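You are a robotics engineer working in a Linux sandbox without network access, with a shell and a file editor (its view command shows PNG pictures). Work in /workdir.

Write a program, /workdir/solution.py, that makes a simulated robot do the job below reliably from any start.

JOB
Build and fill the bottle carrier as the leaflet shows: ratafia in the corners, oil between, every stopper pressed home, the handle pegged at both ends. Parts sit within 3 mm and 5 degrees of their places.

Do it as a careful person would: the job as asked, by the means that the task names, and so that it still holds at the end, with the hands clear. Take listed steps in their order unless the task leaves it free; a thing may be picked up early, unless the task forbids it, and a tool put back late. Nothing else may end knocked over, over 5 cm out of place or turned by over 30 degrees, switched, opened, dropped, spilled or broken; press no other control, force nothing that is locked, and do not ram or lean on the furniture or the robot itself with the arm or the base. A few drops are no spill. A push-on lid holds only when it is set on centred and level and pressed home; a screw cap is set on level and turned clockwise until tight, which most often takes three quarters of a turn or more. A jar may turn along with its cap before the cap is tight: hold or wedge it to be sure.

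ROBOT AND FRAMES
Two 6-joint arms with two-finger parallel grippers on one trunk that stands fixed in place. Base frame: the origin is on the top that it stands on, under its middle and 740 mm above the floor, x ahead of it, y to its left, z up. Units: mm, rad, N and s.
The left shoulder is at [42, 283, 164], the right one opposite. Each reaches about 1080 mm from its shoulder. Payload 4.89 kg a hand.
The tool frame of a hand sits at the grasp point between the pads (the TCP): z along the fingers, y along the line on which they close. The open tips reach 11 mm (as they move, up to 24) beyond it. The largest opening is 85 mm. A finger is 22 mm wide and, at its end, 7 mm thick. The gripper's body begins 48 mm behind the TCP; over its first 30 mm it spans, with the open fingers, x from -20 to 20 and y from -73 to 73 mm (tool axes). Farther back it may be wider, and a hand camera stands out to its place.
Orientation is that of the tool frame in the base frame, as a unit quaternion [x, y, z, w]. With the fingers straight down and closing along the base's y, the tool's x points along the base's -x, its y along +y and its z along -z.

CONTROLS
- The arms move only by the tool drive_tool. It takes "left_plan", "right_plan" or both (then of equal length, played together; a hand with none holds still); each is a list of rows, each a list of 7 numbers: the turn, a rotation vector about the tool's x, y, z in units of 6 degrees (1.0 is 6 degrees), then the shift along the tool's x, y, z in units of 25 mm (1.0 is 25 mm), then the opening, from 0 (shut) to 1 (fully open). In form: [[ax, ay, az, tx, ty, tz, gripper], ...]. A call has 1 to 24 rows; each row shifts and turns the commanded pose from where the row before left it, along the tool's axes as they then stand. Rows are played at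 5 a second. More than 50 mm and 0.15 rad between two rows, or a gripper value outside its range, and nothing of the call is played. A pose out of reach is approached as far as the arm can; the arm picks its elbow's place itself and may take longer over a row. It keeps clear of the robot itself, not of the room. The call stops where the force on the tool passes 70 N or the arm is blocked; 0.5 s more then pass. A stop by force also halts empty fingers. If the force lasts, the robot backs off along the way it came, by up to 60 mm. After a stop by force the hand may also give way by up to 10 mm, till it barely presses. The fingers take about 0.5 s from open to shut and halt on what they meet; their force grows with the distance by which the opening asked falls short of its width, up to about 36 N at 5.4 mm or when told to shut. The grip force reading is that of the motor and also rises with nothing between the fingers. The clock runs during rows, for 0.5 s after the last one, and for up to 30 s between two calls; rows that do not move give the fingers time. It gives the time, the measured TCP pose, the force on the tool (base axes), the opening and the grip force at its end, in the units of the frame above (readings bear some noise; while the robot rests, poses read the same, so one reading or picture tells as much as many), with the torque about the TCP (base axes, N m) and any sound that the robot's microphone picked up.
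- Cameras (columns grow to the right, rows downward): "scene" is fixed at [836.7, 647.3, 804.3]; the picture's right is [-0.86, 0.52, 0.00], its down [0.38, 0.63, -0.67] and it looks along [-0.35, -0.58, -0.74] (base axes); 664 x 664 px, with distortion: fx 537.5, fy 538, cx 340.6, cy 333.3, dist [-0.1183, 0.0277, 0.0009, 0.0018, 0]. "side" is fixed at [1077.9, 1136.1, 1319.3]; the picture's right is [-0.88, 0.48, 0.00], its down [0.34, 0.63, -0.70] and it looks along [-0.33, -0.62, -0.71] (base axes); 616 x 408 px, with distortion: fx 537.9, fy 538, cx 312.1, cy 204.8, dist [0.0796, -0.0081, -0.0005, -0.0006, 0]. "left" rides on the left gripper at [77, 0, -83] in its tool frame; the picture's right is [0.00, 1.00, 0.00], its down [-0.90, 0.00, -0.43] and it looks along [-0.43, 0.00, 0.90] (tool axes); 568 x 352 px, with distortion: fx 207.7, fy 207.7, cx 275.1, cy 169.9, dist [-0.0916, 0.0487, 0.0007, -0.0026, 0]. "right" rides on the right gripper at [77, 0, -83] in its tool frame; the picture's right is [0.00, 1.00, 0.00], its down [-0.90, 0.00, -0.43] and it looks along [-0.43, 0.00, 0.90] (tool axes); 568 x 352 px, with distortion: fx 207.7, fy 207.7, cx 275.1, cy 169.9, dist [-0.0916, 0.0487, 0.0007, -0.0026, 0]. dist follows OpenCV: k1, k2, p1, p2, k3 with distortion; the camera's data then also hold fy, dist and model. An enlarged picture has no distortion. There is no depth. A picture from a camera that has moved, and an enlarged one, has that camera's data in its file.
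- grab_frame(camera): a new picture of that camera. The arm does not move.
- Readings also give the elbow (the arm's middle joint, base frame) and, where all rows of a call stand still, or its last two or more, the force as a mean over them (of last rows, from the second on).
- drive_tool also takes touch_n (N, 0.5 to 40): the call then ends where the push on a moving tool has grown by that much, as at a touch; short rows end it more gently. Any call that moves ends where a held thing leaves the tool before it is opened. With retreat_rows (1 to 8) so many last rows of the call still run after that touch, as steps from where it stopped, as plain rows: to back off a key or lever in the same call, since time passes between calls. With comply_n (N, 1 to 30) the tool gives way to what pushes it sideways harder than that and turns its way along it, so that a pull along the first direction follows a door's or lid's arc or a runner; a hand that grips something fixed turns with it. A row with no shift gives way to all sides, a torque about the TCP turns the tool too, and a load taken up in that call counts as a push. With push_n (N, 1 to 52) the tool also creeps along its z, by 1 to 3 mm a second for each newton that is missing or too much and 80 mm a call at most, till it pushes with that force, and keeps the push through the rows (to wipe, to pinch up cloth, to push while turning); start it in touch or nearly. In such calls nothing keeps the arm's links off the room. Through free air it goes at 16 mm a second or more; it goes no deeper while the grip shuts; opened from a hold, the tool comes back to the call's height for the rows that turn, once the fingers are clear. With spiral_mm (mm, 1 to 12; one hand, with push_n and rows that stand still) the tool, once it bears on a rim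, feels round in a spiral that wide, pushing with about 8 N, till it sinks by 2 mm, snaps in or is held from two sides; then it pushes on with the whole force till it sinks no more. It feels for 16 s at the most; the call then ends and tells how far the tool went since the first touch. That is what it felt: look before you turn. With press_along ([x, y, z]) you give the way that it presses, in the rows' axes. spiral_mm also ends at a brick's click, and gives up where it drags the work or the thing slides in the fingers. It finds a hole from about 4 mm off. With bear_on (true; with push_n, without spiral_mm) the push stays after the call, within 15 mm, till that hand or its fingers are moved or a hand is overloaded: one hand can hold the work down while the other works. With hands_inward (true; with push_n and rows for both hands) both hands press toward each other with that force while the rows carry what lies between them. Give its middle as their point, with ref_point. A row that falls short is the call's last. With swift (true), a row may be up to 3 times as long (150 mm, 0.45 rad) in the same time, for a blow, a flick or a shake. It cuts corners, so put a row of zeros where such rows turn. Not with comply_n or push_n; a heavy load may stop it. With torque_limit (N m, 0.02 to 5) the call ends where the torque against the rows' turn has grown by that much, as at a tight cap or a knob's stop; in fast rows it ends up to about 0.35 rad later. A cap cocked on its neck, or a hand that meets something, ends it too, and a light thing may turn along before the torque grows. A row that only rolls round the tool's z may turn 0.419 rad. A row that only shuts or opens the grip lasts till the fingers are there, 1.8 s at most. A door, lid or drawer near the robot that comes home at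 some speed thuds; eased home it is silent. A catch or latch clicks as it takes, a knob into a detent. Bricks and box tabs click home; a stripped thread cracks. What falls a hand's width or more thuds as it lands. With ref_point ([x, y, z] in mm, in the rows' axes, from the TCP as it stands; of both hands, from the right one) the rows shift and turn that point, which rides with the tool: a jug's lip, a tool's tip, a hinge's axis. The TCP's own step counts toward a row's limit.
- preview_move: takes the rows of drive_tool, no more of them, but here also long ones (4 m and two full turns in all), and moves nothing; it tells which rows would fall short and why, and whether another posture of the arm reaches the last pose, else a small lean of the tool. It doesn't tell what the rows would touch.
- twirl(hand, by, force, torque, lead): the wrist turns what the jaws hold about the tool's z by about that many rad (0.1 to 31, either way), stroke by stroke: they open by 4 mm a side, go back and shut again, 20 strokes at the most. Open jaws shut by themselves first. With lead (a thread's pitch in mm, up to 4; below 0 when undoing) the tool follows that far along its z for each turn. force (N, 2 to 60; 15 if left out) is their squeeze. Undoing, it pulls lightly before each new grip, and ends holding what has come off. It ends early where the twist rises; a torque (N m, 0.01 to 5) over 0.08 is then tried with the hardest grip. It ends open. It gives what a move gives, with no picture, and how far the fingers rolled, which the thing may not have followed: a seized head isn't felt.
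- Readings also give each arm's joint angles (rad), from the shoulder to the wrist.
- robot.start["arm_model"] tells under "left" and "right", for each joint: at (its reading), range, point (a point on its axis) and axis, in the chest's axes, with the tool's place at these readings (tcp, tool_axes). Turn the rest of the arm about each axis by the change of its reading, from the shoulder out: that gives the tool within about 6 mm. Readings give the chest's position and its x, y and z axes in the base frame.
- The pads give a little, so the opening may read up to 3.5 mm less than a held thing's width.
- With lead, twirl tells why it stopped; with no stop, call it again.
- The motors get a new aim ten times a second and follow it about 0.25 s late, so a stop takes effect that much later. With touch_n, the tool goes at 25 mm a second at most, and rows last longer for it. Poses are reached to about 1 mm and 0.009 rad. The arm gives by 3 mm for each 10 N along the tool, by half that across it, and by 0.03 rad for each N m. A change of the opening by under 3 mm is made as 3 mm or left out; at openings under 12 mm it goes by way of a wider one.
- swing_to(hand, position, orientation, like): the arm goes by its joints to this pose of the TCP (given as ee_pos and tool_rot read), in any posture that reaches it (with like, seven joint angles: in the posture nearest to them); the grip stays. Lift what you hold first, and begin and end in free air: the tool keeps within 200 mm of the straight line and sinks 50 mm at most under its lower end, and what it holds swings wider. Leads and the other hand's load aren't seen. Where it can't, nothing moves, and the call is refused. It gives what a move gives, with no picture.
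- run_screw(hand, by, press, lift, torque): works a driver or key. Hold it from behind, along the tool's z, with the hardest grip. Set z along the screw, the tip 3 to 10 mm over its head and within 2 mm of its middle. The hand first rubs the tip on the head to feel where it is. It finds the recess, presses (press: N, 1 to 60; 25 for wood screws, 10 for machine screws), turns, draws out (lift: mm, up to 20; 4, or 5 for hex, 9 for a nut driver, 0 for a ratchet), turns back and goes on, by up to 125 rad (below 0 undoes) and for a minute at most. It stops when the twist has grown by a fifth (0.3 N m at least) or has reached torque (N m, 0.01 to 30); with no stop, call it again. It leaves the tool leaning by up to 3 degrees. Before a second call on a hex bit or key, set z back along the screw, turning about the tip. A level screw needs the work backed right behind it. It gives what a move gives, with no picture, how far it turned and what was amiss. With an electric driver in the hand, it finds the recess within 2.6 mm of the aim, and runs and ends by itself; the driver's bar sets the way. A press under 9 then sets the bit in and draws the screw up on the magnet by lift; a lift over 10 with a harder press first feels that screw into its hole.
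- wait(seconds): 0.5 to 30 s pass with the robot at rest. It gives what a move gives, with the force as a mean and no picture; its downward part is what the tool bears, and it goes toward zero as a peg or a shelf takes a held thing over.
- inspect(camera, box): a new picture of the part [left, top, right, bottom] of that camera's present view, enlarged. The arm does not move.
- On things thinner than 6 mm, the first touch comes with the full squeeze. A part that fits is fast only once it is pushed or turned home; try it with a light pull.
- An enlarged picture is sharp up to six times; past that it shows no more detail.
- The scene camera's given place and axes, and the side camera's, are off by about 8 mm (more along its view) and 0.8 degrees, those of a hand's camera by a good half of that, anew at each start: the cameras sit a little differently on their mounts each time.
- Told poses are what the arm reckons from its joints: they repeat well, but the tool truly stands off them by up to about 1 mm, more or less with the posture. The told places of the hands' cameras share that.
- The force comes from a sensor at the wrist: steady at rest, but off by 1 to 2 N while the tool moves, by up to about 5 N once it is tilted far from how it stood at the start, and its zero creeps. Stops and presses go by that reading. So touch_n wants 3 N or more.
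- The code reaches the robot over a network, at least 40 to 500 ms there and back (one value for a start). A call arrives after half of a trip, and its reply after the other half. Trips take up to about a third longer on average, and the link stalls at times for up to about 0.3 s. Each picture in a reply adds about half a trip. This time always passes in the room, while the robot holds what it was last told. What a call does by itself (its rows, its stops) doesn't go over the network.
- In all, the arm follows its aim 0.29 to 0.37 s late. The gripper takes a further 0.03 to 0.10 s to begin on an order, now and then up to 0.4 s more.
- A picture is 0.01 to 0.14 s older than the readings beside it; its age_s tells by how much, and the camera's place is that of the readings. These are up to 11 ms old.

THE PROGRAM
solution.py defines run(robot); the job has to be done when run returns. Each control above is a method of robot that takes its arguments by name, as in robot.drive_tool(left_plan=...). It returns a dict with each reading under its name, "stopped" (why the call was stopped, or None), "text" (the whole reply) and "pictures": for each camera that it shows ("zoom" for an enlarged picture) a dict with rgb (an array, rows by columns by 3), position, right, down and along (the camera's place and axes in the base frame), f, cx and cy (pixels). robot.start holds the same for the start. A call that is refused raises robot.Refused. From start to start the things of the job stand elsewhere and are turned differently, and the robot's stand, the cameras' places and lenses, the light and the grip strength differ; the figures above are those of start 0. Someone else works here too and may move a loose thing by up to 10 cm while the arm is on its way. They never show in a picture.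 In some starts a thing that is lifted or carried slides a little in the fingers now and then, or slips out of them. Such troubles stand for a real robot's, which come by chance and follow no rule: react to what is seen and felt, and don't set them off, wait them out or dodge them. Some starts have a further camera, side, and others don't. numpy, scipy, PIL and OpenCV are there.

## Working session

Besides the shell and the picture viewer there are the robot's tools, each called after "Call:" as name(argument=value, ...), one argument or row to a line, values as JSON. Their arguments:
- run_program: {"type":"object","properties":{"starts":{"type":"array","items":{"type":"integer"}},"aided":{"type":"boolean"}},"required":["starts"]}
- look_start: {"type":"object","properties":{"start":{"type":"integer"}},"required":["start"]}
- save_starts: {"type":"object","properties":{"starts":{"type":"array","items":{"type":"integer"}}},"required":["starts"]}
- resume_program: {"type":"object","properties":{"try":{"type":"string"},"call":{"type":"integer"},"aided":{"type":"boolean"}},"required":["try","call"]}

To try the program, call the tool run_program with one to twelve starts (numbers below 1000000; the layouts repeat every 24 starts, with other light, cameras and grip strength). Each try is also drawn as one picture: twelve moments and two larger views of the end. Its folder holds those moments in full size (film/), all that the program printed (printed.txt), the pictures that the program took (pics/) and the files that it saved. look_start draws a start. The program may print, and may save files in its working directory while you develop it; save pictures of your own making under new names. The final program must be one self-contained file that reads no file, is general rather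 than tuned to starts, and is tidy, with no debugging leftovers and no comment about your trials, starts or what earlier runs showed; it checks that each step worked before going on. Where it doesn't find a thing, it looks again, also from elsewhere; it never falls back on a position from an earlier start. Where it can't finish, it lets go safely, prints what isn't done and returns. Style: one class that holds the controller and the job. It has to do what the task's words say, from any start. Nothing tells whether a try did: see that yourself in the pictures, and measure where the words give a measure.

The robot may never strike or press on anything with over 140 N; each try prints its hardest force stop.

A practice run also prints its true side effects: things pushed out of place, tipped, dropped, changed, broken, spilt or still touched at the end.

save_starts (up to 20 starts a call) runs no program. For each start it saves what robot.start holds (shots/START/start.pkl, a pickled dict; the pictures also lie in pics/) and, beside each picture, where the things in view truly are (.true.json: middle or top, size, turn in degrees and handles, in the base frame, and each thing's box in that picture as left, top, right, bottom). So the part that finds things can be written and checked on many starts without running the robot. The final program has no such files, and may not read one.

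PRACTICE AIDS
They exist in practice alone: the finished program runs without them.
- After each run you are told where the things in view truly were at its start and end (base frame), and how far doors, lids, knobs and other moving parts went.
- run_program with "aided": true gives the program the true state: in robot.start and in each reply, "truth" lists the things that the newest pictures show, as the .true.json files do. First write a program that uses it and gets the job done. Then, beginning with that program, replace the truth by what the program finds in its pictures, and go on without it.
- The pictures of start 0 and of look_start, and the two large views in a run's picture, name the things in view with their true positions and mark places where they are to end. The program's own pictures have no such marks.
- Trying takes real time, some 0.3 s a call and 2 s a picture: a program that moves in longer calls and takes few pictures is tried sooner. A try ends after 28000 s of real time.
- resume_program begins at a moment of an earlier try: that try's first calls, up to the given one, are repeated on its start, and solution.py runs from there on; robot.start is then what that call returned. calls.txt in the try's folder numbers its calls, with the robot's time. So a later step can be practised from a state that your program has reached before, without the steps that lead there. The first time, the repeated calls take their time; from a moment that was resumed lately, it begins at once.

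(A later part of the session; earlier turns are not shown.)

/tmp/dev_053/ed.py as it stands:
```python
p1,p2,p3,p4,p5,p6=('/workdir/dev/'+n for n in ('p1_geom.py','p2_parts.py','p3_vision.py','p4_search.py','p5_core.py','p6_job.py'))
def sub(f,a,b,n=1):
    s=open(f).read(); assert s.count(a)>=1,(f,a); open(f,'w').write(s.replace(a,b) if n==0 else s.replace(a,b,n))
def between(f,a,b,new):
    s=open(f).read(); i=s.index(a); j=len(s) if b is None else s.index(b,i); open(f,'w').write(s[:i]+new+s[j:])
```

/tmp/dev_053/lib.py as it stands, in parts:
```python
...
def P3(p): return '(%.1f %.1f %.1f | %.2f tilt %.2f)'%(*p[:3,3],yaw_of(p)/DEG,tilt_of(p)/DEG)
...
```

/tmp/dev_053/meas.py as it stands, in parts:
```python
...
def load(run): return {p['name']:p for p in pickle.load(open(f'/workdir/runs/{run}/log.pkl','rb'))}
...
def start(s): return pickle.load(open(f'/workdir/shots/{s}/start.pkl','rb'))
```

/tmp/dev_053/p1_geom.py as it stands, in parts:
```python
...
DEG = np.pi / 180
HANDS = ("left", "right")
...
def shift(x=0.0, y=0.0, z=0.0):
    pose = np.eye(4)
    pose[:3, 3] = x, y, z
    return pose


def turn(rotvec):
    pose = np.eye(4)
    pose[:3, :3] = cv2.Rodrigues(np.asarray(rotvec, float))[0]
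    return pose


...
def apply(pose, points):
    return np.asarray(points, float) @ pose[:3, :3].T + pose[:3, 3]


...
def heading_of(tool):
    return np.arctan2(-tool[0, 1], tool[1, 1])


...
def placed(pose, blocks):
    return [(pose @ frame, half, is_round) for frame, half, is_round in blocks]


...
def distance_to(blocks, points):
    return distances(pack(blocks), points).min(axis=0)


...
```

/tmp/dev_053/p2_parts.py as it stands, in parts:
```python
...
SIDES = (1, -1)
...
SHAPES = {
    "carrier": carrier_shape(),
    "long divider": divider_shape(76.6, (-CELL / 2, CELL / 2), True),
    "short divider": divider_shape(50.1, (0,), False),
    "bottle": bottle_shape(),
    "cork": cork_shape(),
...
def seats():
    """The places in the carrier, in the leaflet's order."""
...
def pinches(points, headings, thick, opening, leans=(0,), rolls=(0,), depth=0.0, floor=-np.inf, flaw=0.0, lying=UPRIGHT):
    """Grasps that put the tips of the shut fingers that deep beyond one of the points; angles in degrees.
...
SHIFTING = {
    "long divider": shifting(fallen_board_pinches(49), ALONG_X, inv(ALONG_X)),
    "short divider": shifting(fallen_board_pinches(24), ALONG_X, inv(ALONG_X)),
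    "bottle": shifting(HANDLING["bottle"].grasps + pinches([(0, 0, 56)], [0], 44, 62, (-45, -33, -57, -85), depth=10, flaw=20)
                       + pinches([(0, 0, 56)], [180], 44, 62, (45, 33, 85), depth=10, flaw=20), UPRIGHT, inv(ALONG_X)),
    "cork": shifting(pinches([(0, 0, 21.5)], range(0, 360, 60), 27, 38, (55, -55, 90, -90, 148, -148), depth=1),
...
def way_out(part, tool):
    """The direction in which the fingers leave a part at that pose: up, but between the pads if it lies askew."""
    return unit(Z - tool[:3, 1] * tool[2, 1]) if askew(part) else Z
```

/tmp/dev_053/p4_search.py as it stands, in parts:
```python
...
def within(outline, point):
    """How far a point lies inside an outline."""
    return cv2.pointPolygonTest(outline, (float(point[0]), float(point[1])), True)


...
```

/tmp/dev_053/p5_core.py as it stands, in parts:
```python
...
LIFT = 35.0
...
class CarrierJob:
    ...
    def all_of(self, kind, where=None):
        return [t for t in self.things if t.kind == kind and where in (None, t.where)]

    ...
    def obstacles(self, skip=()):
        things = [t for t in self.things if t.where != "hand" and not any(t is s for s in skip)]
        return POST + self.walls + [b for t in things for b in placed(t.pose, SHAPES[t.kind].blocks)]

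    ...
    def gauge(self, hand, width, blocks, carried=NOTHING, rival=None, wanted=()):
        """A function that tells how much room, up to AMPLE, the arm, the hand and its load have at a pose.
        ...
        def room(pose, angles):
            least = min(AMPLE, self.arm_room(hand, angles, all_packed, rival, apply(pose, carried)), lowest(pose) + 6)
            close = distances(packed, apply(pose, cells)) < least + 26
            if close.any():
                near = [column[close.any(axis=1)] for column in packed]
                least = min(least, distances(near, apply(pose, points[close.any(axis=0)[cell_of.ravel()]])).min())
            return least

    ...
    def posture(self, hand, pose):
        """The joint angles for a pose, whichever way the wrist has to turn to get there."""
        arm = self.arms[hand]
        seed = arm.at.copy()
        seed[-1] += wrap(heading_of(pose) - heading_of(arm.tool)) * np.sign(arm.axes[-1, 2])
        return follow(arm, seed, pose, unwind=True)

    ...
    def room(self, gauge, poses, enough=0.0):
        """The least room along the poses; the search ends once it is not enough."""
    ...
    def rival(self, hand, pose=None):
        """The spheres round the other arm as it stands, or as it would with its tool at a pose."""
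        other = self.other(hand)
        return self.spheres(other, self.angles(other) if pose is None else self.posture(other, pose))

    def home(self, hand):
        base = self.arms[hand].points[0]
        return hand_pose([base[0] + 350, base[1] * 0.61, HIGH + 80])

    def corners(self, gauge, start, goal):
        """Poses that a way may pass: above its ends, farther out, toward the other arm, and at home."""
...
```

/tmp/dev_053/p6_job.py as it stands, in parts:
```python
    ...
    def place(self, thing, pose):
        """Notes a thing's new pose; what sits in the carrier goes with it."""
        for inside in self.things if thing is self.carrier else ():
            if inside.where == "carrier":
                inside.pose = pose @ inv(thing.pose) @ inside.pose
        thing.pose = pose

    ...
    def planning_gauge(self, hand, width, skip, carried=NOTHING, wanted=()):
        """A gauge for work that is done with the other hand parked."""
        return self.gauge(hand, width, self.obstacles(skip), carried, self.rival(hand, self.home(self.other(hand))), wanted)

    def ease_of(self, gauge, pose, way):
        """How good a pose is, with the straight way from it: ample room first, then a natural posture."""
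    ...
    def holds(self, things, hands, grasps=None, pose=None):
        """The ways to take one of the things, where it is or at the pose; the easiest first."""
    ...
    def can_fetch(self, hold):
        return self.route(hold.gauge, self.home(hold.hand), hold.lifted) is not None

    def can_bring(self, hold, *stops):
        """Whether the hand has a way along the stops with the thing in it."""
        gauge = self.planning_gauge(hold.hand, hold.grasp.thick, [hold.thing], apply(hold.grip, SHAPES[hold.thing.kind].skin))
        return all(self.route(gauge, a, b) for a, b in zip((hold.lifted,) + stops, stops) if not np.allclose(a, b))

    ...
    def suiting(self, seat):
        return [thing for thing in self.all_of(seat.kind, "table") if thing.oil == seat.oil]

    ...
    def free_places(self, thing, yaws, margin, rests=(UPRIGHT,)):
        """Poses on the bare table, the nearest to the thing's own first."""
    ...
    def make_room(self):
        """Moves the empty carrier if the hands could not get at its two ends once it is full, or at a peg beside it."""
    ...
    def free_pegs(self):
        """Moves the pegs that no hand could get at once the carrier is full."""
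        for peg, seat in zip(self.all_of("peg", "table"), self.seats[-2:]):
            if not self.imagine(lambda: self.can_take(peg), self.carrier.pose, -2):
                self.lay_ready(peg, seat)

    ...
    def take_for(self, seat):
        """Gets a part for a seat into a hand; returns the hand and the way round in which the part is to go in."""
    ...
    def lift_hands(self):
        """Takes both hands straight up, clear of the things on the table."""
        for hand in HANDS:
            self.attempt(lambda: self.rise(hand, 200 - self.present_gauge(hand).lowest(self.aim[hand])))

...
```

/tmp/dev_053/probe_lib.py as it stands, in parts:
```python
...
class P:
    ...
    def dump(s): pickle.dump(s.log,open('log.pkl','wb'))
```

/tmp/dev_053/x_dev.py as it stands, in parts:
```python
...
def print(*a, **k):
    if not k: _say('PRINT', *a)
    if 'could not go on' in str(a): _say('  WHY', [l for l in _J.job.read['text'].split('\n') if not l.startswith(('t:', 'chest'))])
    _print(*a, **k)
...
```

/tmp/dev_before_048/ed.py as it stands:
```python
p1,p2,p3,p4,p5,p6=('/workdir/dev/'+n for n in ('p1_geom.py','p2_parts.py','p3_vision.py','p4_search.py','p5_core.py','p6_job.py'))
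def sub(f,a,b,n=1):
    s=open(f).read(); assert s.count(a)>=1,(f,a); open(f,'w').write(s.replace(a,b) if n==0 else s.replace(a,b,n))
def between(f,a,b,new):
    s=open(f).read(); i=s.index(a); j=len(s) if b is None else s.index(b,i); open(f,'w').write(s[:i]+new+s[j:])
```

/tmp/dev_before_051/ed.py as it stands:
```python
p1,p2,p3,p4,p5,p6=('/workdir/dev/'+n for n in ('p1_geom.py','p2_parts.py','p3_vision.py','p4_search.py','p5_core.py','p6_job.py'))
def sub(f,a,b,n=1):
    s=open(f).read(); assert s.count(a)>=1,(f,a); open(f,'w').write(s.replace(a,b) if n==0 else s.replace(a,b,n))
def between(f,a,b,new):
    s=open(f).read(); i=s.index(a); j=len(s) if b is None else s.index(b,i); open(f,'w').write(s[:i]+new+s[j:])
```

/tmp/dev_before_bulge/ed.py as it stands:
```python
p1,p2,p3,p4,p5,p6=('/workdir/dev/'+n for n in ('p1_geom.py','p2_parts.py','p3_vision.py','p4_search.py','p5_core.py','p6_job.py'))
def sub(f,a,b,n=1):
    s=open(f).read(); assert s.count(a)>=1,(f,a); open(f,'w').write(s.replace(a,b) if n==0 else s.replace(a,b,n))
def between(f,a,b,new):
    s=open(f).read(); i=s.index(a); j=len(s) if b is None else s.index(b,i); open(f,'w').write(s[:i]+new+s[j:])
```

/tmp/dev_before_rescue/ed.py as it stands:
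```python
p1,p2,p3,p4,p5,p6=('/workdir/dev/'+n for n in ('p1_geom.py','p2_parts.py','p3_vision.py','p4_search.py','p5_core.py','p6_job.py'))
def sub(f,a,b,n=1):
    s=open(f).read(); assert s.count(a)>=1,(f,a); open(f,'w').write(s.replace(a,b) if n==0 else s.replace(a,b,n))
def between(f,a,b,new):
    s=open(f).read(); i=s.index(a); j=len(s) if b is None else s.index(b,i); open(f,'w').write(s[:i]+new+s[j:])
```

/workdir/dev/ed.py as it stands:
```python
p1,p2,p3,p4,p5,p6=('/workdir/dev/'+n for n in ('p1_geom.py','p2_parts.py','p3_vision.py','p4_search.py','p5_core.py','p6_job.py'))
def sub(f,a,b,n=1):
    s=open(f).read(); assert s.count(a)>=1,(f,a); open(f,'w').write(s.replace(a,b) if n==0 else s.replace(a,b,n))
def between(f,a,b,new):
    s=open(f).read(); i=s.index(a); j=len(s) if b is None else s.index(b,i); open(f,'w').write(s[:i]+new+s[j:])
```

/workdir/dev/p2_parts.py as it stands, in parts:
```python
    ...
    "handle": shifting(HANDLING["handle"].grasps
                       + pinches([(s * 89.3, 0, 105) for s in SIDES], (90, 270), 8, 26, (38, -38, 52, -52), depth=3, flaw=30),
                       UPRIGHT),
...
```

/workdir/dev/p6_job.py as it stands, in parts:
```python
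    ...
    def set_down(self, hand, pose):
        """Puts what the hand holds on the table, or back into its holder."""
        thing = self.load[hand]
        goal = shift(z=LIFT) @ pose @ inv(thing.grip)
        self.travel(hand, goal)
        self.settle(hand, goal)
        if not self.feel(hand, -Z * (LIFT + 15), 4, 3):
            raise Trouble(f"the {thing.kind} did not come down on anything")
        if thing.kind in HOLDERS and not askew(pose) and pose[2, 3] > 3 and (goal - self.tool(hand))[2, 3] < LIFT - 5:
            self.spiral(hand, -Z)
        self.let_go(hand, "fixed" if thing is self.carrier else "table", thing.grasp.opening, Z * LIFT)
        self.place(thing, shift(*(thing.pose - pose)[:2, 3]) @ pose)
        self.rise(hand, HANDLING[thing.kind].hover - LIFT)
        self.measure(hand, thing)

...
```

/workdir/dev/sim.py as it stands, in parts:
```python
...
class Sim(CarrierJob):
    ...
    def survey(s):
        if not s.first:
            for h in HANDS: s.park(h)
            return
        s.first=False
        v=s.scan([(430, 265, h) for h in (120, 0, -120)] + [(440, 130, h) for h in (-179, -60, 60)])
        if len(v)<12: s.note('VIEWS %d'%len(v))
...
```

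```bash
cd /workdir && sed -n 386,404p runs/054_start179/log.txt | cut -c1-240; ls runs/054_start179/pics | sed -n '108,122p'; cat dev/res.py; cat /tmp/t15.py
```

```text
1110.7 #489 TRACE fit93 handle [111, 112, 113, 114] cloud 1785 [356.6 293.5 35.2] -> (360.6 391.4 42.3|4.0 t84.5) zz -0.10 sh 0.95 merit 0.78 n 1557 low 14.2
1110.7 #489 CHECK
1110.7 #489 CHECK
1110.7 #489 PICK left handle (360.6 391.4 42.3|4.0 t84.5) heading -86 tilt 44 cpu 129
1129.2 #490   drive left {} w 26 -> 26.5 (410.8 256.0 510.4|-179.7 t0.4) F [-0.1 0.6 0.5]  
1136.2 #493   fit94 other [115] sh 0.88 n 260 d [-0.4 0.2 0.0] [0.0 -0.0 0.3] (368.5 274.5 30.9|0.3 t0.0)
1138.7 #494   settle  [-0.13 -0.29 0.42] [0.29 0.11 -0.05]
1140.9 #495   drive left {'touch_n': 6} w None -> 26.5 (458.1 279.3 48.4|94.5 t43.5) F [0.1 0.0 2.6]  
1140.9 #495   settle  [-0.18 -0.50 0.64] [0.37 0.04 -0.02]
1142.5 #496   drive left {} w 0 -> 8.0 (458.1 279.3 48.5|94.7 t43.5) F [-0.3 -0.1 2.4]  
1144.7 #497 CHECK
1144.7 #497 SETDOWN left (320.6 451.4 0.0|4.0 t0.0)
1159.7 #503   settle [0.4 0.0 -0.2][-0.4 -0.7 0.1][-0.3 0.7 0.0] [-0.21 0.50 0.06] [0.04 0.01 0.10]
1163.3 #504   drive left {'touch_n': 4} w None -> 8.0 (408.5 475.5 117.7|94.5 t52.0) F [-1.5 0.7 1.7] stopped in row 14 (left hand): TOU 
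1165.0 #505   drive left {} w 26 -> 26.0 (408.5 475.5 117.6|94.3 t52.0) F [-1.6 1.0 1.4]  
1169.5 #508   fit95 other [116] sh 0.20 n 53 d [7.0 -3.4 -0.1] [0.8 -0.1 -2.5] (327.3 448.7 -0.1|1.6 t0.8)
1169.5 #508   fit96 other [116] sh 0.29 n 76 d [6.7 -4.0 0.8] [-0.7 0.0 -1.4] (327.2 448.0 0.8|2.6 t0.7)
1169.5 #508 PRINT Trouble: the handle is not where it should be
1169.5 #508 CHECK
188_zoom.png
201_zoom.json
201_zoom.png
202_zoom.json
202_zoom.png
212_zoom.json
212_zoom.png
213_zoom.json
213_zoom.png
219_zoom.json
219_zoom.png
228_zoom.json
228_zoom.png
229_zoom.json
229_zoom.png
# usage: res.py RUN CALL [extra files]: builds solution.py that resumes from that checkpoint
import sys,glob,pickle,zlib,base64,os,numpy as np
D=pickle.load(open(glob.glob(f'/workdir/runs/{sys.argv[1]}*/dev.pkl')[0],'rb')); n=int(sys.argv[2])
if n in D.get('checks',{}): z=D['checks'][n]
else:
    print('final state used; checks:',list(D.get('checks',{})))
    st={k:v for k,v in D['job'].items() if k!='read'}
    for h in st['lens']: st['lens'][h]['rgb']=np.zeros(st['lens'][h]['rgb'].shape,'u1')
    z=zlib.compress(pickle.dumps(st))
open('/tmp/x_res.py','w').write(f'_RESUME = ({n}, {base64.b64encode(z)!r})\n')
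os.system('sh /workdir/dev/mk.sh dev/x_dev.py /tmp/x_res.py '+' '.join(sys.argv[3:]))
import sys; sys.argv=['x']
exec(open('/workdir/dev/sim.py').read())
j=checkpoint('052_start144',475)
b=j.all_of('bottle','table'); print([(P3(t.pose),t.oil) for t in b]); b=b[0]; print(b.pose)
for g in SHIFTING['bottle'].grasps:
    at=b.pose@g.pose
    if at[2,2]<-np.cos(62*DEG):
        for hand in HANDS:
            ga=j.planning_gauge(hand,g.opening,[b],wanted=placed(b.pose,SHAPES['bottle'].blocks))
            print(hand,g.thick,P3(at),'low %.1f'%ga.lowest(at),'ease %.1f'%j.ease_of(ga,at,way_out(b.pose,at)*LIFT),why(j,hand,at,g.opening,[b]))
```

```bash
cd /workdir && pkill -f dev/sim.py; cat dev/lib.py | head -60; cat > /tmp/mc_h.py <<'EOF'
import sys; ARGS=sys.argv[1:]; sys.argv=['x']
exec(open('/workdir/dev/sim.py').read())
import os, multiprocessing as mp
from scipy.optimize import linprog
def state(n,upto):
    f=f'/tmp/state_{n}.pkl'
    s=Sim(n)
    if os.path.exists(f): s.things=pickle.load(open(f,'rb')); s.carrier=s.all_of('carrier')[0]
    else:
        s.lift_hands(); s.survey(); s.make_room(); s.free_pegs(); pickle.dump(s.things,open(f,'wb'))
    s.first=False
    for seat in s.seats[:upto]:
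        t=s.suiting(seat)[0]; t.where='carrier'; t.pose=s.carrier.pose@seat.pose; seat.part=t; seat.pressed=True
    s.lift_hands(); s.survey(); s.notes=[]
    return s
def heights(blocks,xy):
    zs=np.arange(0,320,1.0); h=np.zeros(len(xy))
    for i,p in enumerate(xy):
        d=distance_to(blocks,np.c_[np.tile(p,(len(zs),1)),zs]); k=np.flatnonzero(d<0); h[i]=zs[k[-1]]+1 if len(k) else 0
    return h
def drop(s,t,pose,com):
    for _ in range(3):
        pts=apply(pose,SHAPES[t.kind].skin); c=apply(pose,com); h=heights(s.obstacles([t]),pts[:,:2])
        A=np.c_[np.ones(len(pts)),(pts-c)[:,1],-(pts-c)[:,0]]
        r=linprog([1,0,0],-A,pts[:,2]-h,bounds=[(None,None),(-.5,.5),(-.5,.5)]).x
        pose=shift(z=r[0])@shift(*c)@turn([r[1],r[2],0])@shift(*-c)@pose
    return pose
def case(a):
    n,k=a; r=np.random.default_rng(1000*n+k); s=state(n,15); t=s.all_of('handle')[0]; side=(1,-1)[k%2]
    for _ in range(20):
        pose=t.pose@shift(r.uniform(-12,12),side*r.uniform(-50,45))@turn(Z*r.uniform(-15,15)*DEG)@turn(X*-side*np.pi/2)
        pose=drop(s,t,pose,[0,0,118]); pts=apply(pose,SHAPES['handle'].skin)
        if abs(pose[2,1])>np.cos(25*DEG) and pts[:,2].max()<100 and distance_to(s.obstacles([t]),pts).min()>-2.5 and within(s.table,apply(pose,[0,0,118])[:2])>30: break
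    else: print(n,k,'no such fall'); return None
    t.pose=pose; t0=time.process_time(); err='ok'
    try: s.take_for(s.seats[15])
    except Trouble as e: err='FAIL '+str(e)
    print(n,k,P3(pose),'bar',apply(pose,[0,0,163]).round(),err,s.notes,'cpu %.0f'%(time.process_time()-t0),flush=True)
    return err=='ok'
if __name__=='__main__' and ARGS[:1]!=['lib']:
    cv2.setNumThreads(1)
    cases=[tuple(map(int,a.split(':'))) for a in ARGS] or [(n,k) for k in range(2) for n in range(24)]
    with mp.Pool(2) as p: res=p.map(case,cases,1)
    print(sum(r==True for r in res),'of',sum(r is not None for r in res))
EOF
export OMP_NUM_THREADS=1 OPENBLAS_NUM_THREADS=1; timeout 570 python3 /tmp/mc_h.py 2>&1 | cut -c1-200
```

```text
import pickle,sys,time,glob,json
sys.path.insert(0,"/workdir/dev")
for _f in sorted(glob.glob('/workdir/dev/p[1-4]_*.py')): exec(compile(open(_f).read(),_f,'exec'))
_s=open('/workdir/dev/meas.py').read(); exec(_s[_s.index('from mont'):].replace('def edges(','def edges0(').replace('def ray(','def ray0('))
def draw(view,items,z=1,gamma=.8):
    im=cv2.resize((255*(view.rgb[:,:,::-1]/255.)**gamma).astype('u1'),None,fx=z,fy=z,interpolation=cv2.INTER_CUBIC)
    for it in items:
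        part,pose=it[:2]; m=match(part,pose,view,2,it[2] if len(it)>2 else ())
        for p,f,o in zip(project(view,apply(pose,m.points)),m.found,m.offset):
            cv2.circle(im,tuple(np.round((p+.5)*z-.5).astype(int).tolist()),1 if z>1.5 else 0,(0,255,0) if f and abs(o)<1.2 else (255,0,255),-1)
    return im
def P3(p): return '(%.1f %.1f %.1f | %.2f tilt %.2f)'%(*p[:3,3],yaw_of(p)/DEG,tilt_of(p)/DEG)
exec(compile(''.join(open(f).read() for f in sorted(glob.glob('/workdir/dev/p[5-7]_*.py'))),'p5','exec'))
def fake(s):
    return CarrierJob(Bag(start=start(s)))
def views_of(run,mounts=None,pre=''):
    out=[]
    for p in pickle.load(open(f'/workdir/runs/{run}/log.pkl','rb')):
        if not p['name'].startswith(pre): continue
        m=mounts[p['hand']] if mounts else CAMERA
        v=Bag(rgb=cv2.imdecode(p['png'],1),pose=p['tool']@m,f=p['f'],centre=p['centre'],blockers=placed(p['tool'],hand_blocks(max(p['width'],0))),slopes={},hand=p['hand'],tool=p['tool'],name=p['name'],width=p['width'])
        out.append(v)
    return out
from lay import things as truth_of
S8=[0,1,2,10,11,13,15,21]
def survey_views(s):
    M=pickle.load(open('/tmp/mounts.pkl','rb'))
    return views_of(f'008_start{s}',{h:M[s,h][0] for h in HANDS},'survey')

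def dev(run):
    return pickle.load(open(sorted(glob.glob(f"/workdir/runs/{run}*/dev.pkl"),key=len)[0],'rb'))
def dview(D,i,pose=None):
    p=D['views'][i]
    return Bag(rgb=cv2.imdecode(p['jpg'],1),pose=p['tool']@D['mount'][p['hand']] if pose is None else pose,f=p['f'],centre=p['centre'],blockers=list(p['blockers']),slopes={},hand=p['hand'],tool=p['tool'],id=i)
def show(run,ks,cols=3,z=1,guess=False):
    D=dev(run); ims=[]
    for k in ks:
        f=D['fits'][k]
        for i,pose in f['views']:
            im=draw(dview(D,i,pose),[(SHAPES.get(f['kind'],MOUTH),f['guess' if guess else 'pose'],f['blockers'])],z); cv2.putText(im,f'fit{k} v{i}',(4,14),0,.5,(0,255,255)); ims.append(im)
    mont(ims,cols)

def restore(run):
    D=dev(run); j=CarrierJob.__new__(CarrierJob); vars(j).update(D['job']); j.skins={}; return j
def checkpoint(run,n):
    import zlib
    D=dev(run); j=CarrierJob.__new__(CarrierJob); vars(j).update(pickle.loads(zlib.decompress(D['checks'][n]))); j.skins={}
    j.read={}
    for h in HANDS:
        j.read.update({h+'_ee_pos':j.aim[h][:3,3],h+'_tool_rot':Rotation.from_matrix(j.aim[h][:3,:3]).as_quat(),h+'_width':j.jaws[h],h+'_joint angles':j.posture(h,j.aim[h])})
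    return j
0 0 (415.7 421.3 55.6 | -11.99 tilt 75.10) bar [448. 575.  14.] FAIL no handle was found within reach [] cpu 1
1 0 (473.3 365.9 40.8 | 6.41 tilt 80.13) bar [455. 526.  13.] ok ['moved handle 32mm 0deg'] cpu 6
3 0 (465.9 490.8 48.2 | 176.11 tilt 77.63) bar [455. 332.  13.] ok ['moved handle 62mm -0deg'] cpu 5
2 0 (448.9 266.4 26.5 | 162.65 tilt 88.20) bar [401. 111.  32.] ok ['moved handle 47mm 7deg'] cpu 15
4 0 (420.8 401.7 23.0 | -11.04 tilt 86.07) bar [452. 561.  12.] ok ['moved handle 37mm 0deg'] cpu 27
6 0 (395.0 325.9 20.3 | 152.03 tilt 90.00) bar [319. 182.  20.] FAIL no handle was found within reach [] cpu 0
5 0 (517.1 376.8 56.6 | 171.05 tilt 77.96) bar [489. 220.  23.] ok ['moved handle 73mm 5deg'] cpu 7
7 0 (492.9 353.1 50.2 | 159.31 tilt 80.13) bar [434. 204.  22.] ok ['moved handle 39mm 5deg'] cpu 6
8 0 (471.5 423.3 48.1 | 165.72 tilt 82.43) bar [431. 267.  27.] ok ['moved handle 56mm 2deg'] cpu 7
9 0 (424.8 334.7 55.6 | 9.62 tilt 75.10) bar [398. 490.  14.] ok ['moved handle 83mm 0deg'] cpu 10
10 0 (329.0 309.6 45.4 | 2.20 tilt 78.59) bar [323. 469.  13.] FAIL no handle was found within reach [] cpu 6
11 0 (366.5 428.0 23.8 | -10.16 tilt 85.79) bar [395. 588.  12.] ok ['moved handle 38mm 0deg'] cpu 7
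12 0 (423.5 425.1 51.6 | 1.74 tilt 76.48) bar [419. 584.  14.] ok ['moved handle 76mm -0deg'] cpu 15
13 0 (347.4 404.8 51.6 | 40.63 tilt 76.48) bar [244. 525.  14.] ok ['moved handle 72mm 0deg'] cpu 7
14 0 (553.0 373.0 45.4 | -171.22 tilt 78.59) bar [577. 215.  13.] ok ['moved handle 77mm 0deg'] cpu 7
15 0 (285.5 -393.3 45.4 | 168.32 tilt 78.59) bar [ 253. -550.   13.] ok ['moved handle 62mm -0deg'] cpu 7
16 0 (478.6 447.1 51.6 | 5.03 tilt 76.48) bar [465. 605.  14.] ok ['moved handle 66mm -0deg'] cpu 8
17 0 (366.8 392.2 45.4 | 6.26 tilt 78.59) bar [349. 551.  13.] ok ['moved handle 30mm 0deg'] cpu 9
18 0 (523.3 280.1 53.8 | 164.03 tilt 78.90) bar [476. 127.  22.] ok ['moved handle 68mm 5deg'] cpu 10
19 0 (503.3 338.9 44.9 | 150.02 tilt 83.75) bar [422. 199.  27.] ok ['moved handle 65mm 1deg'] cpu 9
21 0 (454.8 354.3 23.0 | 14.27 tilt 86.07) bar [415. 512.  12.] FAIL no handle was found within reach [] cpu 2
22 0 (528.7 324.2 55.6 | 6.70 tilt 75.10) bar [510. 481.  14.] FAIL no handle was found within reach [] cpu 0
20 0 (492.1 341.2 41.0 | 145.50 tilt 85.08) bar [400. 207.  27.] ok ['moved handle 108mm -67deg', 'ARMHIT left -0 in set_down/set_down q0.16/0.29/2.9 leaflet h128 a-0 c99', 'ARMHIT left -0 in let_go/s
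0 1 (412.4 401.4 23.0 | -8.90 tilt 88.59) bar [387. 240.  27.] ok ['moved handle 73mm 47deg', 'GUARD left in set_down/set_down q0.15/-0.11/-0.4 leaflet h70 a-3 c99', 'ARMHIT left -3 in set_down/set_do
1 1 (471.1 402.0 55.9 | -1.87 tilt 76.48) bar [464. 244.  18.] ok ['moved handle 64mm 2deg'] cpu 11
2 1 (452.1 251.2 51.6 | 176.25 tilt 76.48) bar [462. 409.  14.] ok ['moved handle 71mm -0deg'] cpu 12
3 1 (457.3 436.1 60.5 | -176.03 tilt 73.40) bar [446. 592.  14.] ok ['moved handle 69mm -0deg'] cpu 13
4 1 (410.9 361.4 58.9 | -7.32 tilt 82.97) bar [386. 201.  39.] ok ['moved handle 50mm 10deg'] cpu 10
5 1 (515.7 389.3 43.0 | 148.24 tilt 79.42) bar [600. 526.  13.] ok ['moved handle 52mm -0deg'] cpu 10
6 1 (421.1 387.8 23.0 | 152.31 tilt 86.07) bar [497. 532.  12.] ok ['moved handle 26mm -0deg'] cpu 12
7 1 (514.7 401.2 40.8 | 149.79 tilt 80.13) bar [595. 540.  13.] ok ['moved handle 44mm -0deg'] cpu 12
8 1 (459.1 411.3 48.2 | 176.34 tilt 77.63) bar [469. 570.  13.] ok ['moved handle 85mm 0deg'] cpu 11
9 1 (433.7 340.9 26.5 | -4.14 tilt 89.54) bar [422. 178.  28.] ok ['moved handle 63mm 8deg'] cpu 8
10 1 no such fall
11 1 (374.6 395.1 44.8 | 11.24 tilt 83.73) bar [406. 236.  27.] ok ['moved handle 46mm -0deg'] cpu 10
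12 1 (418.2 433.3 50.2 | 11.84 tilt 80.13) bar [448. 276.  22.] ok ['moved handle 40mm 5deg'] cpu 9
13 1 (344.4 400.4 13.6 | 26.98 tilt 85.14) bar [418. 256.  27.] ok ['moved handle 25mm 1deg'] cpu 7
14 1 (550.3 406.6 23.0 | 175.92 tilt 86.07) bar [562. 569.  12.] ok ['moved handle 42mm -0deg'] cpu 8
15 1 (259.7 -419.0 36.1 | 173.80 tilt 87.15) bar [ 278. -257.   28.] ok ['moved handle 41mm 3deg'] cpu 10
16 1 (483.9 431.5 23.0 | 17.34 tilt 86.07) bar [532. 276.  12.] ok ['moved handle 21mm 0deg'] cpu 6
17 1 (378.1 352.3 20.5 | 3.65 tilt 90.00) bar [388. 190.  21.] ok ['moved handle 22mm 5deg'] cpu 10
18 1 (510.5 218.7 52.2 | -173.65 tilt 77.63) bar [491. 377.  17.] ok ['moved handle 81mm -2deg'] cpu 8
19 1 (485.1 314.6 45.4 | 163.62 tilt 78.59) bar [530. 468.  13.] ok ['moved handle 57mm 0deg'] cpu 7
20 1 (524.0 397.2 43.0 | 173.60 tilt 79.42) bar [542. 556.  13.] FAIL no handle was found within reach [] cpu 0
```

```bash
cd /workdir && cat > /tmp/e.py <<'EOF'
exec(open('/workdir/dev/ed.py').read())
sub(p2,"""pinches([(s * 89.3, 0, 105) for s in SIDES], (90, 270), 8, 26, (38, -38, 52, -52), depth=3, flaw=30),""",
"""pinches([(s * 89.3, 0, z) for s in SIDES for z in (112, 82, 52)], (90, 270), 8, 22,
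                                 (36, -36, 46, -46, 57, -57), depth=3, flaw=30),""")
sub(p6,"""thing.grasp.opening, Z * LIFT)
        self.place(thing, shift(*(thing.pose - pose)[:2, 3]) @ pose)""","""thing.grasp.opening, goal[:3, 2] * -45)
        self.place(thing, shift(*(thing.pose - pose)[:2, 3]) @ pose)""")
EOF
python3 /tmp/e.py; export OMP_NUM_THREADS=1 OPENBLAS_NUM_THREADS=1; timeout 570 python3 /tmp/mc_h.py 0:0 6:0 10:0 21:0 22:0 20:1 20:0 0:1 21:1 22:1 23:0 23:1 2>&1 | cut -c1-300
```

```text
0 0 (415.7 421.3 55.6 | -11.99 tilt 75.10) bar [448. 575.  14.] FAIL no handle was found within reach [] cpu 2
6 0 (395.0 325.9 20.3 | 152.03 tilt 90.00) bar [319. 182.  20.] ok ['moved handle 57mm -5deg'] cpu 7
21 0 (454.8 354.3 23.0 | 14.27 tilt 86.07) bar [415. 512.  12.] FAIL no handle was found within reach [] cpu 7
22 0 (528.7 324.2 55.6 | 6.70 tilt 75.10) bar [510. 481.  14.] FAIL no handle was found within reach [] cpu 0
20 1 (524.0 397.2 43.0 | 173.60 tilt 79.42) bar [542. 556.  13.] FAIL no handle was found within reach [] cpu 0
10 0 (329.0 309.6 45.4 | 2.20 tilt 78.59) bar [323. 469.  13.] FAIL no handle was found within reach [] cpu 25
0 1 (412.4 401.4 23.0 | -8.90 tilt 88.59) bar [387. 240.  27.] ok ['moved handle 101mm 70deg', 'ARMHIT left -1 in move/let_go q0.26/-0.04/0.1 leaflet h90 a-1 c99'] cpu 30
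20 0 (492.1 341.2 41.0 | 145.50 tilt 85.08) bar [400. 207.  27.] ok ['moved handle 83mm -67deg'] cpu 85
22 1 (504.0 384.3 55.6 | 17.12 tilt 75.10) bar [550. 234.  14.] ok ['moved handle 68mm 42deg'] cpu 221
21 1 (463.7 325.5 52.2 | 27.10 tilt 77.63) bar [535. 183.  17.] ok ['moved handle 52mm 65deg', 'GUARD left in move/let_go q0.41/0.38/0.7 leaflet h85 a-4 c99', 'ARMHIT left -7 in move/let_go q0.44/0.31/0.7 leaflet h80 a-7 c99', 'ARMHIT left -5 in rise/set_down q0.44/0.30/0.7 leaflet h82 a-5 c99'] cpu
23 1 (517.4 331.7 48.2 | 148.95 tilt 77.63) bar [599. 468.  13.] FAIL no handle was found within reach [] cpu 0
```

```bash
cd /workdir && cat > /tmp/t16.py <<'EOF'
import sys; A=sys.argv[1:]; sys.argv=['x','lib']
exec(open('/tmp/mc_h.py').read())
def fallen(n,k):
    r=np.random.default_rng(1000*n+k); s=state(n,15); t=s.all_of('handle')[0]; side=(1,-1)[k%2]
    for _ in range(20):
        pose=t.pose@shift(r.uniform(-12,12),side*r.uniform(-50,45))@turn(Z*r.uniform(-15,15)*DEG)@turn(X*-side*np.pi/2)
        pose=drop(s,t,pose,[0,0,118]); pts=apply(pose,SHAPES['handle'].skin)
        if abs(pose[2,1])>np.cos(25*DEG) and pts[:,2].max()<100 and distance_to(s.obstacles([t]),pts).min()>-2.5 and within(s.table,apply(pose,[0,0,118])[:2])>30: break
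    t.pose=pose; return s,t
for a in A:
    j,b=fallen(*map(int,a.split(':'))); print(a,P3(b.pose))
    for g in SHIFTING['handle'].grasps:
        at=b.pose@g.pose
        if at[2,2]<-np.cos(62*DEG):
            for hand in HANDS[:1]:
                ga=j.planning_gauge(hand,g.opening,[b],wanted=placed(b.pose,SHAPES['handle'].blocks))
                if ga.lowest(at)>-3: print(hand,g.thick,P3(at),'head %.0f'%(heading_of(at)/DEG),'low %.1f'%ga.lowest(at),'ease %.1f'%j.ease_of(ga,at,way_out(b.pose,at)*LIFT),why(j,hand,at,g.opening,[b]))
EOF
export OMP_NUM_THREADS=1 OPENBLAS_NUM_THREADS=1; python3 /tmp/t16.py 22:0 10:0 | cut -c1-170 | awk 'NR%2==1' | head -70; python3 - <<'EOF'
import pickle
s=pickle.load(open('/workdir/shots/0/start.pkl','rb'))
print(s['arm_model']['left']['range'])
EOF
```

```text
22:0 (528.7 324.2 55.6 | 6.70 tilt 75.10)
left 8 (602.9 457.7 41.1 | -83.30 tilt 47.90) head 97 low 16.7 ease -inf q-0.63/0.48/0.9 leaflet h305 a-38 c99
left 8 (606.0 431.4 45.5 | -83.30 tilt 58.90) head 97 low 23.6 ease -inf q-0.63/0.53/0.7 leaflet h295 a-37 c99
left 8 (606.3 429.0 48.8 | -83.30 tilt 47.90) head 97 low 24.5 ease -inf q-0.59/0.46/0.9 leaflet h292 a-39 c99
left 8 (609.4 402.6 53.2 | -83.30 tilt 58.90) head 97 low 31.4 ease -inf q-0.59/0.51/0.8 leaflet h283 a-39 c99; stand h1 a118 c99
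left 8 (609.7 400.2 56.5 | -83.30 tilt 47.90) head 97 low 32.2 ease -inf q-0.54/0.44/1.0 leaflet h282 a-37 c99; stand h2 a121 c99
left 8 (425.2 439.3 37.8 | -83.30 tilt 58.90) head 97 low 15.9 ease -inf q-0.92/0.28/0.5 leaflet h169 a-12 c99
left 8 (425.5 436.9 41.1 | 96.70 tilt 47.90) head -83 low 16.7 ease -inf q-0.86/0.16/-2.5 leaflet h167 a-25 c99
left 8 (428.6 410.5 45.5 | 96.70 tilt 58.90) head -83 low 3.4 ease -inf q-0.86/0.23/-2.6 leaflet h150 a-21 c99
left 8 (428.9 408.1 48.8 | 96.70 tilt 47.90) head -83 low 24.5 ease -inf q-0.80/0.12/-2.5 leaflet h149 a-33 c99
left 8 (432.0 381.7 53.2 | 96.70 tilt 58.90) head -83 low 11.2 ease -inf q-0.80/0.19/-2.6 leaflet h136 a-30 c99
left 8 (432.3 379.3 56.5 | 96.70 tilt 47.90) head -83 low 32.2 ease -inf q-0.74/0.08/-2.4 leaflet h135 a-39 c99
left 8 (413.3 440.2 35.3 | -87.80 tilt 55.41) head 92 low 12.6 ease 16.0 q-0.90/0.25/0.5 
left 8 (413.4 437.6 38.4 | -87.80 tilt 44.41) head 92 low 13.5 ease 18.9 q-0.84/0.13/0.6 
left 8 (414.4 410.8 41.2 | -87.80 tilt 55.41) head 92 low 18.5 ease 16.4 q-0.85/0.21/0.5 
left 8 (414.5 408.2 44.4 | -87.80 tilt 44.41) head 92 low 19.4 ease 9.3 q-0.78/0.10/0.7 
left 8 (415.6 381.4 47.2 | -87.80 tilt 55.41) head 92 low 24.4 ease 12.1 q-0.79/0.17/0.5 
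left 8 (415.7 378.8 50.3 | -87.80 tilt 44.41) head 92 low 25.4 ease -inf q-0.72/0.06/0.7 leaflet h157 a3 c99
left 8 (234.9 433.4 35.3 | -87.80 tilt 55.41) head 92 low 12.6 ease -inf q-1.42/-0.07/0.1 
left 8 (235.0 430.7 38.4 | -87.80 tilt 44.41) head 92 low 13.5 ease -inf q-1.39/-0.31/0.2 
left 8 (236.0 404.0 41.2 | -87.80 tilt 55.41) head 92 low 18.5 ease -inf q-1.40/-0.17/0.1 
left 8 (236.1 401.3 44.4 | -87.80 tilt 44.41) head 92 low 19.4 ease -inf q-1.36/-0.44/0.2 
left 8 (237.1 374.6 47.2 | -87.80 tilt 55.41) head 92 low 24.4 ease -inf q-1.36/-0.28/0.1 
left 8 (237.2 372.0 50.3 | -87.80 tilt 44.41) head 92 low 25.4 ease -inf q-1.31/-0.57/0.2 
[[-2.96706, 2.96706], [-1.65806, 1.95477], [0.0, 0.0], [0.03491, 2.86234], [-1.15192, 4.76475], [-2.96706, 2.96706], [-3.05433, 3.05433]]
```

```bash
cd /workdir && cat > /tmp/t17.py <<'EOF'
import sys; A=sys.argv[1:]; sys.argv=['x']
exec(open('/tmp/t16.py').read())
EOF
cat >> /tmp/t17.py <<'EOF'
j,b=fallen(10,0)
hs=j.holds([b],HANDS,SHIFTING['handle'].grasps); print(len(hs))
for h in hs: print(h.hand,'%.1f'%h.ease,P3(h.lifted),heading_of(h.lifted)/DEG,j.can_fetch(h))
hs=[h for h in hs if j.can_fetch(h)]
n=0
for pose in islice(j.free_places(b,np.arange(-180,180,30)*DEG,25),2500):
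    able=[h for h in hs if j.ease_of(h.gauge,pose@h.grasp.pose,Z*LIFT)>-np.inf]
    if able:
        e=max([h.ease for h in j.holds([b],HANDS,pose=pose)],default=-99)
        print(P3(pose),len(able),'%.1f'%e,e>12 and [j.can_bring(h,shift(z=LIFT)@pose@h.grasp.pose) for h in able]); n+=1
        if n>12: break
EOF
export OMP_NUM_THREADS=1 OPENBLAS_NUM_THREADS=1; python3 /tmp/t17.py | cut -c1-170
```

```text
10
left -11.1 (413.4 437.6 73.4 | -87.80 tilt 44.41) 92.1966254323541 False
left -13.6 (414.4 410.8 76.2 | -87.80 tilt 55.41) 92.1966254323541 False
left -14.0 (413.4 437.6 73.4 | 92.20 tilt 44.41) -87.8033745676459 False
left -14.0 (413.3 440.2 70.3 | -87.80 tilt 55.41) 92.1966254323541 False
left -17.9 (415.6 381.4 82.2 | -87.80 tilt 55.41) 92.1966254323541 False
left -18.9 (414.4 410.8 76.2 | 92.20 tilt 55.41) -87.8033745676459 False
left -20.7 (414.5 408.2 79.4 | -87.80 tilt 44.41) 92.1966254323541 False
left -21.0 (415.6 381.4 82.2 | 92.20 tilt 55.41) -87.8033745676459 False
left -23.4 (414.5 408.2 79.4 | 92.20 tilt 44.41) -87.8033745676459 False
left -29.0 (413.3 440.2 70.3 | 92.20 tilt 55.41) -87.8033745676459 False
```

```bash
cd /workdir && cat > /tmp/t17.py <<'EOF'
import sys; A=sys.argv[1:]; sys.argv=['x']
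exec(open('/tmp/t16.py').read())
j,b=fallen(10,0)
h=j.holds([b],HANDS,SHIFTING['handle'].grasps)[0]
for c in j.corners(h.gauge,j.home('left'),h.lifted):
    q=j.posture('left',c.pose); print(P3(c.pose),'%.1f'%h.gauge.room(c.pose,q),why(j,'left',c.pose,22,[b],rival=j.rival('left')))
EOF
export OMP_NUM_THREADS=1 OPENBLAS_NUM_THREADS=1; python3 /tmp/t17.py | cut -c1-170
```

```text
(409.9 256.3 510.0 | 180.00 tilt 0.00) 22.0 q0.08/-0.21/0.1 
(413.4 437.6 73.4 | -87.80 tilt 44.41) 15.4 q-0.84/0.04/0.6 
(409.9 256.3 510.0 | 180.00 tilt 0.00) 22.0 q0.08/-0.21/0.1 
(409.9 256.3 555.0 | 180.00 tilt 0.00) 22.0 q0.08/-0.16/0.1 
(509.5 209.6 555.0 | 180.00 tilt 0.00) 22.0 q0.16/0.11/0.2 
(609.1 163.0 555.0 | 180.00 tilt 0.00) 22.0 q0.22/0.47/0.2 
(328.4 294.4 555.0 | 180.00 tilt 0.00) 22.0 q-0.03/-0.36/-0.0 
(409.9 136.3 555.0 | 180.00 tilt 0.00) 22.0 q0.38/-0.01/0.4 
(409.9 256.3 510.0 | 180.00 tilt 0.00) 22.0 q0.08/-0.21/0.1 
(413.4 437.6 118.4 | -87.80 tilt 44.41) 11.7 q-0.84/-0.05/0.6 
(523.3 443.0 118.4 | -87.80 tilt 44.41) 2.9 q-0.67/0.19/0.8 leaflet h291 a3 c99
(633.2 448.4 118.4 | -87.80 tilt 44.41) -0.7 q-0.56/0.41/0.9 leaflet h374 a-1 c99
(323.5 433.1 118.4 | -87.80 tilt 44.41) 22.0 q-1.06/-0.28/0.4 
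(413.4 317.6 118.4 | -87.80 tilt 44.41) -5.0 q-0.58/-0.16/0.9 leaflet h139 a-5 c99
(413.4 437.6 179.9 | -87.80 tilt 44.41) 8.3 q-0.84/-0.15/0.6 
(523.3 443.0 179.9 | -87.80 tilt 44.41) 0.7 q-0.67/0.10/0.8 leaflet h314 a1 c99
(633.2 448.4 179.9 | -87.80 tilt 44.41) -1.9 q-0.56/0.34/0.9 leaflet h397 a-2 c99
(323.5 433.1 179.9 | -87.80 tilt 44.41) 22.0 q-1.06/-0.38/0.4 
(413.4 317.6 179.9 | -87.80 tilt 44.41) -4.1 q-0.58/-0.27/0.9 leaflet h166 a-4 c99
(413.4 437.6 234.9 | -87.80 tilt 44.41) 6.4 q-0.84/-0.20/0.6 
(523.3 443.0 234.9 | -87.80 tilt 44.41) -0.5 q-0.67/0.05/0.8 leaflet h335 a-1 c99
(633.2 448.4 234.9 | -87.80 tilt 44.41) -2.6 q-0.56/0.29/0.9 leaflet h420 a-3 c99
(323.5 433.1 234.9 | -87.80 tilt 44.41) 20.9 q-1.06/-0.43/0.4 
(413.4 317.6 234.9 | -87.80 tilt 44.41) -3.3 q-0.58/-0.33/0.9 leaflet h190 a-3 c99
(413.4 437.6 314.9 | -87.80 tilt 44.41) 5.1 q-0.84/-0.24/0.6 leaflet h285 a5 c99
(523.3 443.0 314.9 | -87.80 tilt 44.41) -1.4 q-0.67/0.00/0.8 leaflet h368 a-1 c99
(633.2 448.4 314.9 | -87.80 tilt 44.41) -3.2 q-0.56/0.25/0.9 leaflet h455 a-3 c99
(323.5 433.1 314.9 | -87.80 tilt 44.41) 18.5 q-1.06/-0.45/0.4 
(413.4 317.6 314.9 | -87.80 tilt 44.41) -2.7 q-0.58/-0.37/0.9 leaflet h225 a-3 c99
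(409.9 256.3 510.0 | -87.80 tilt 44.41) 8.8 q-0.42/-0.33/1.1 
```

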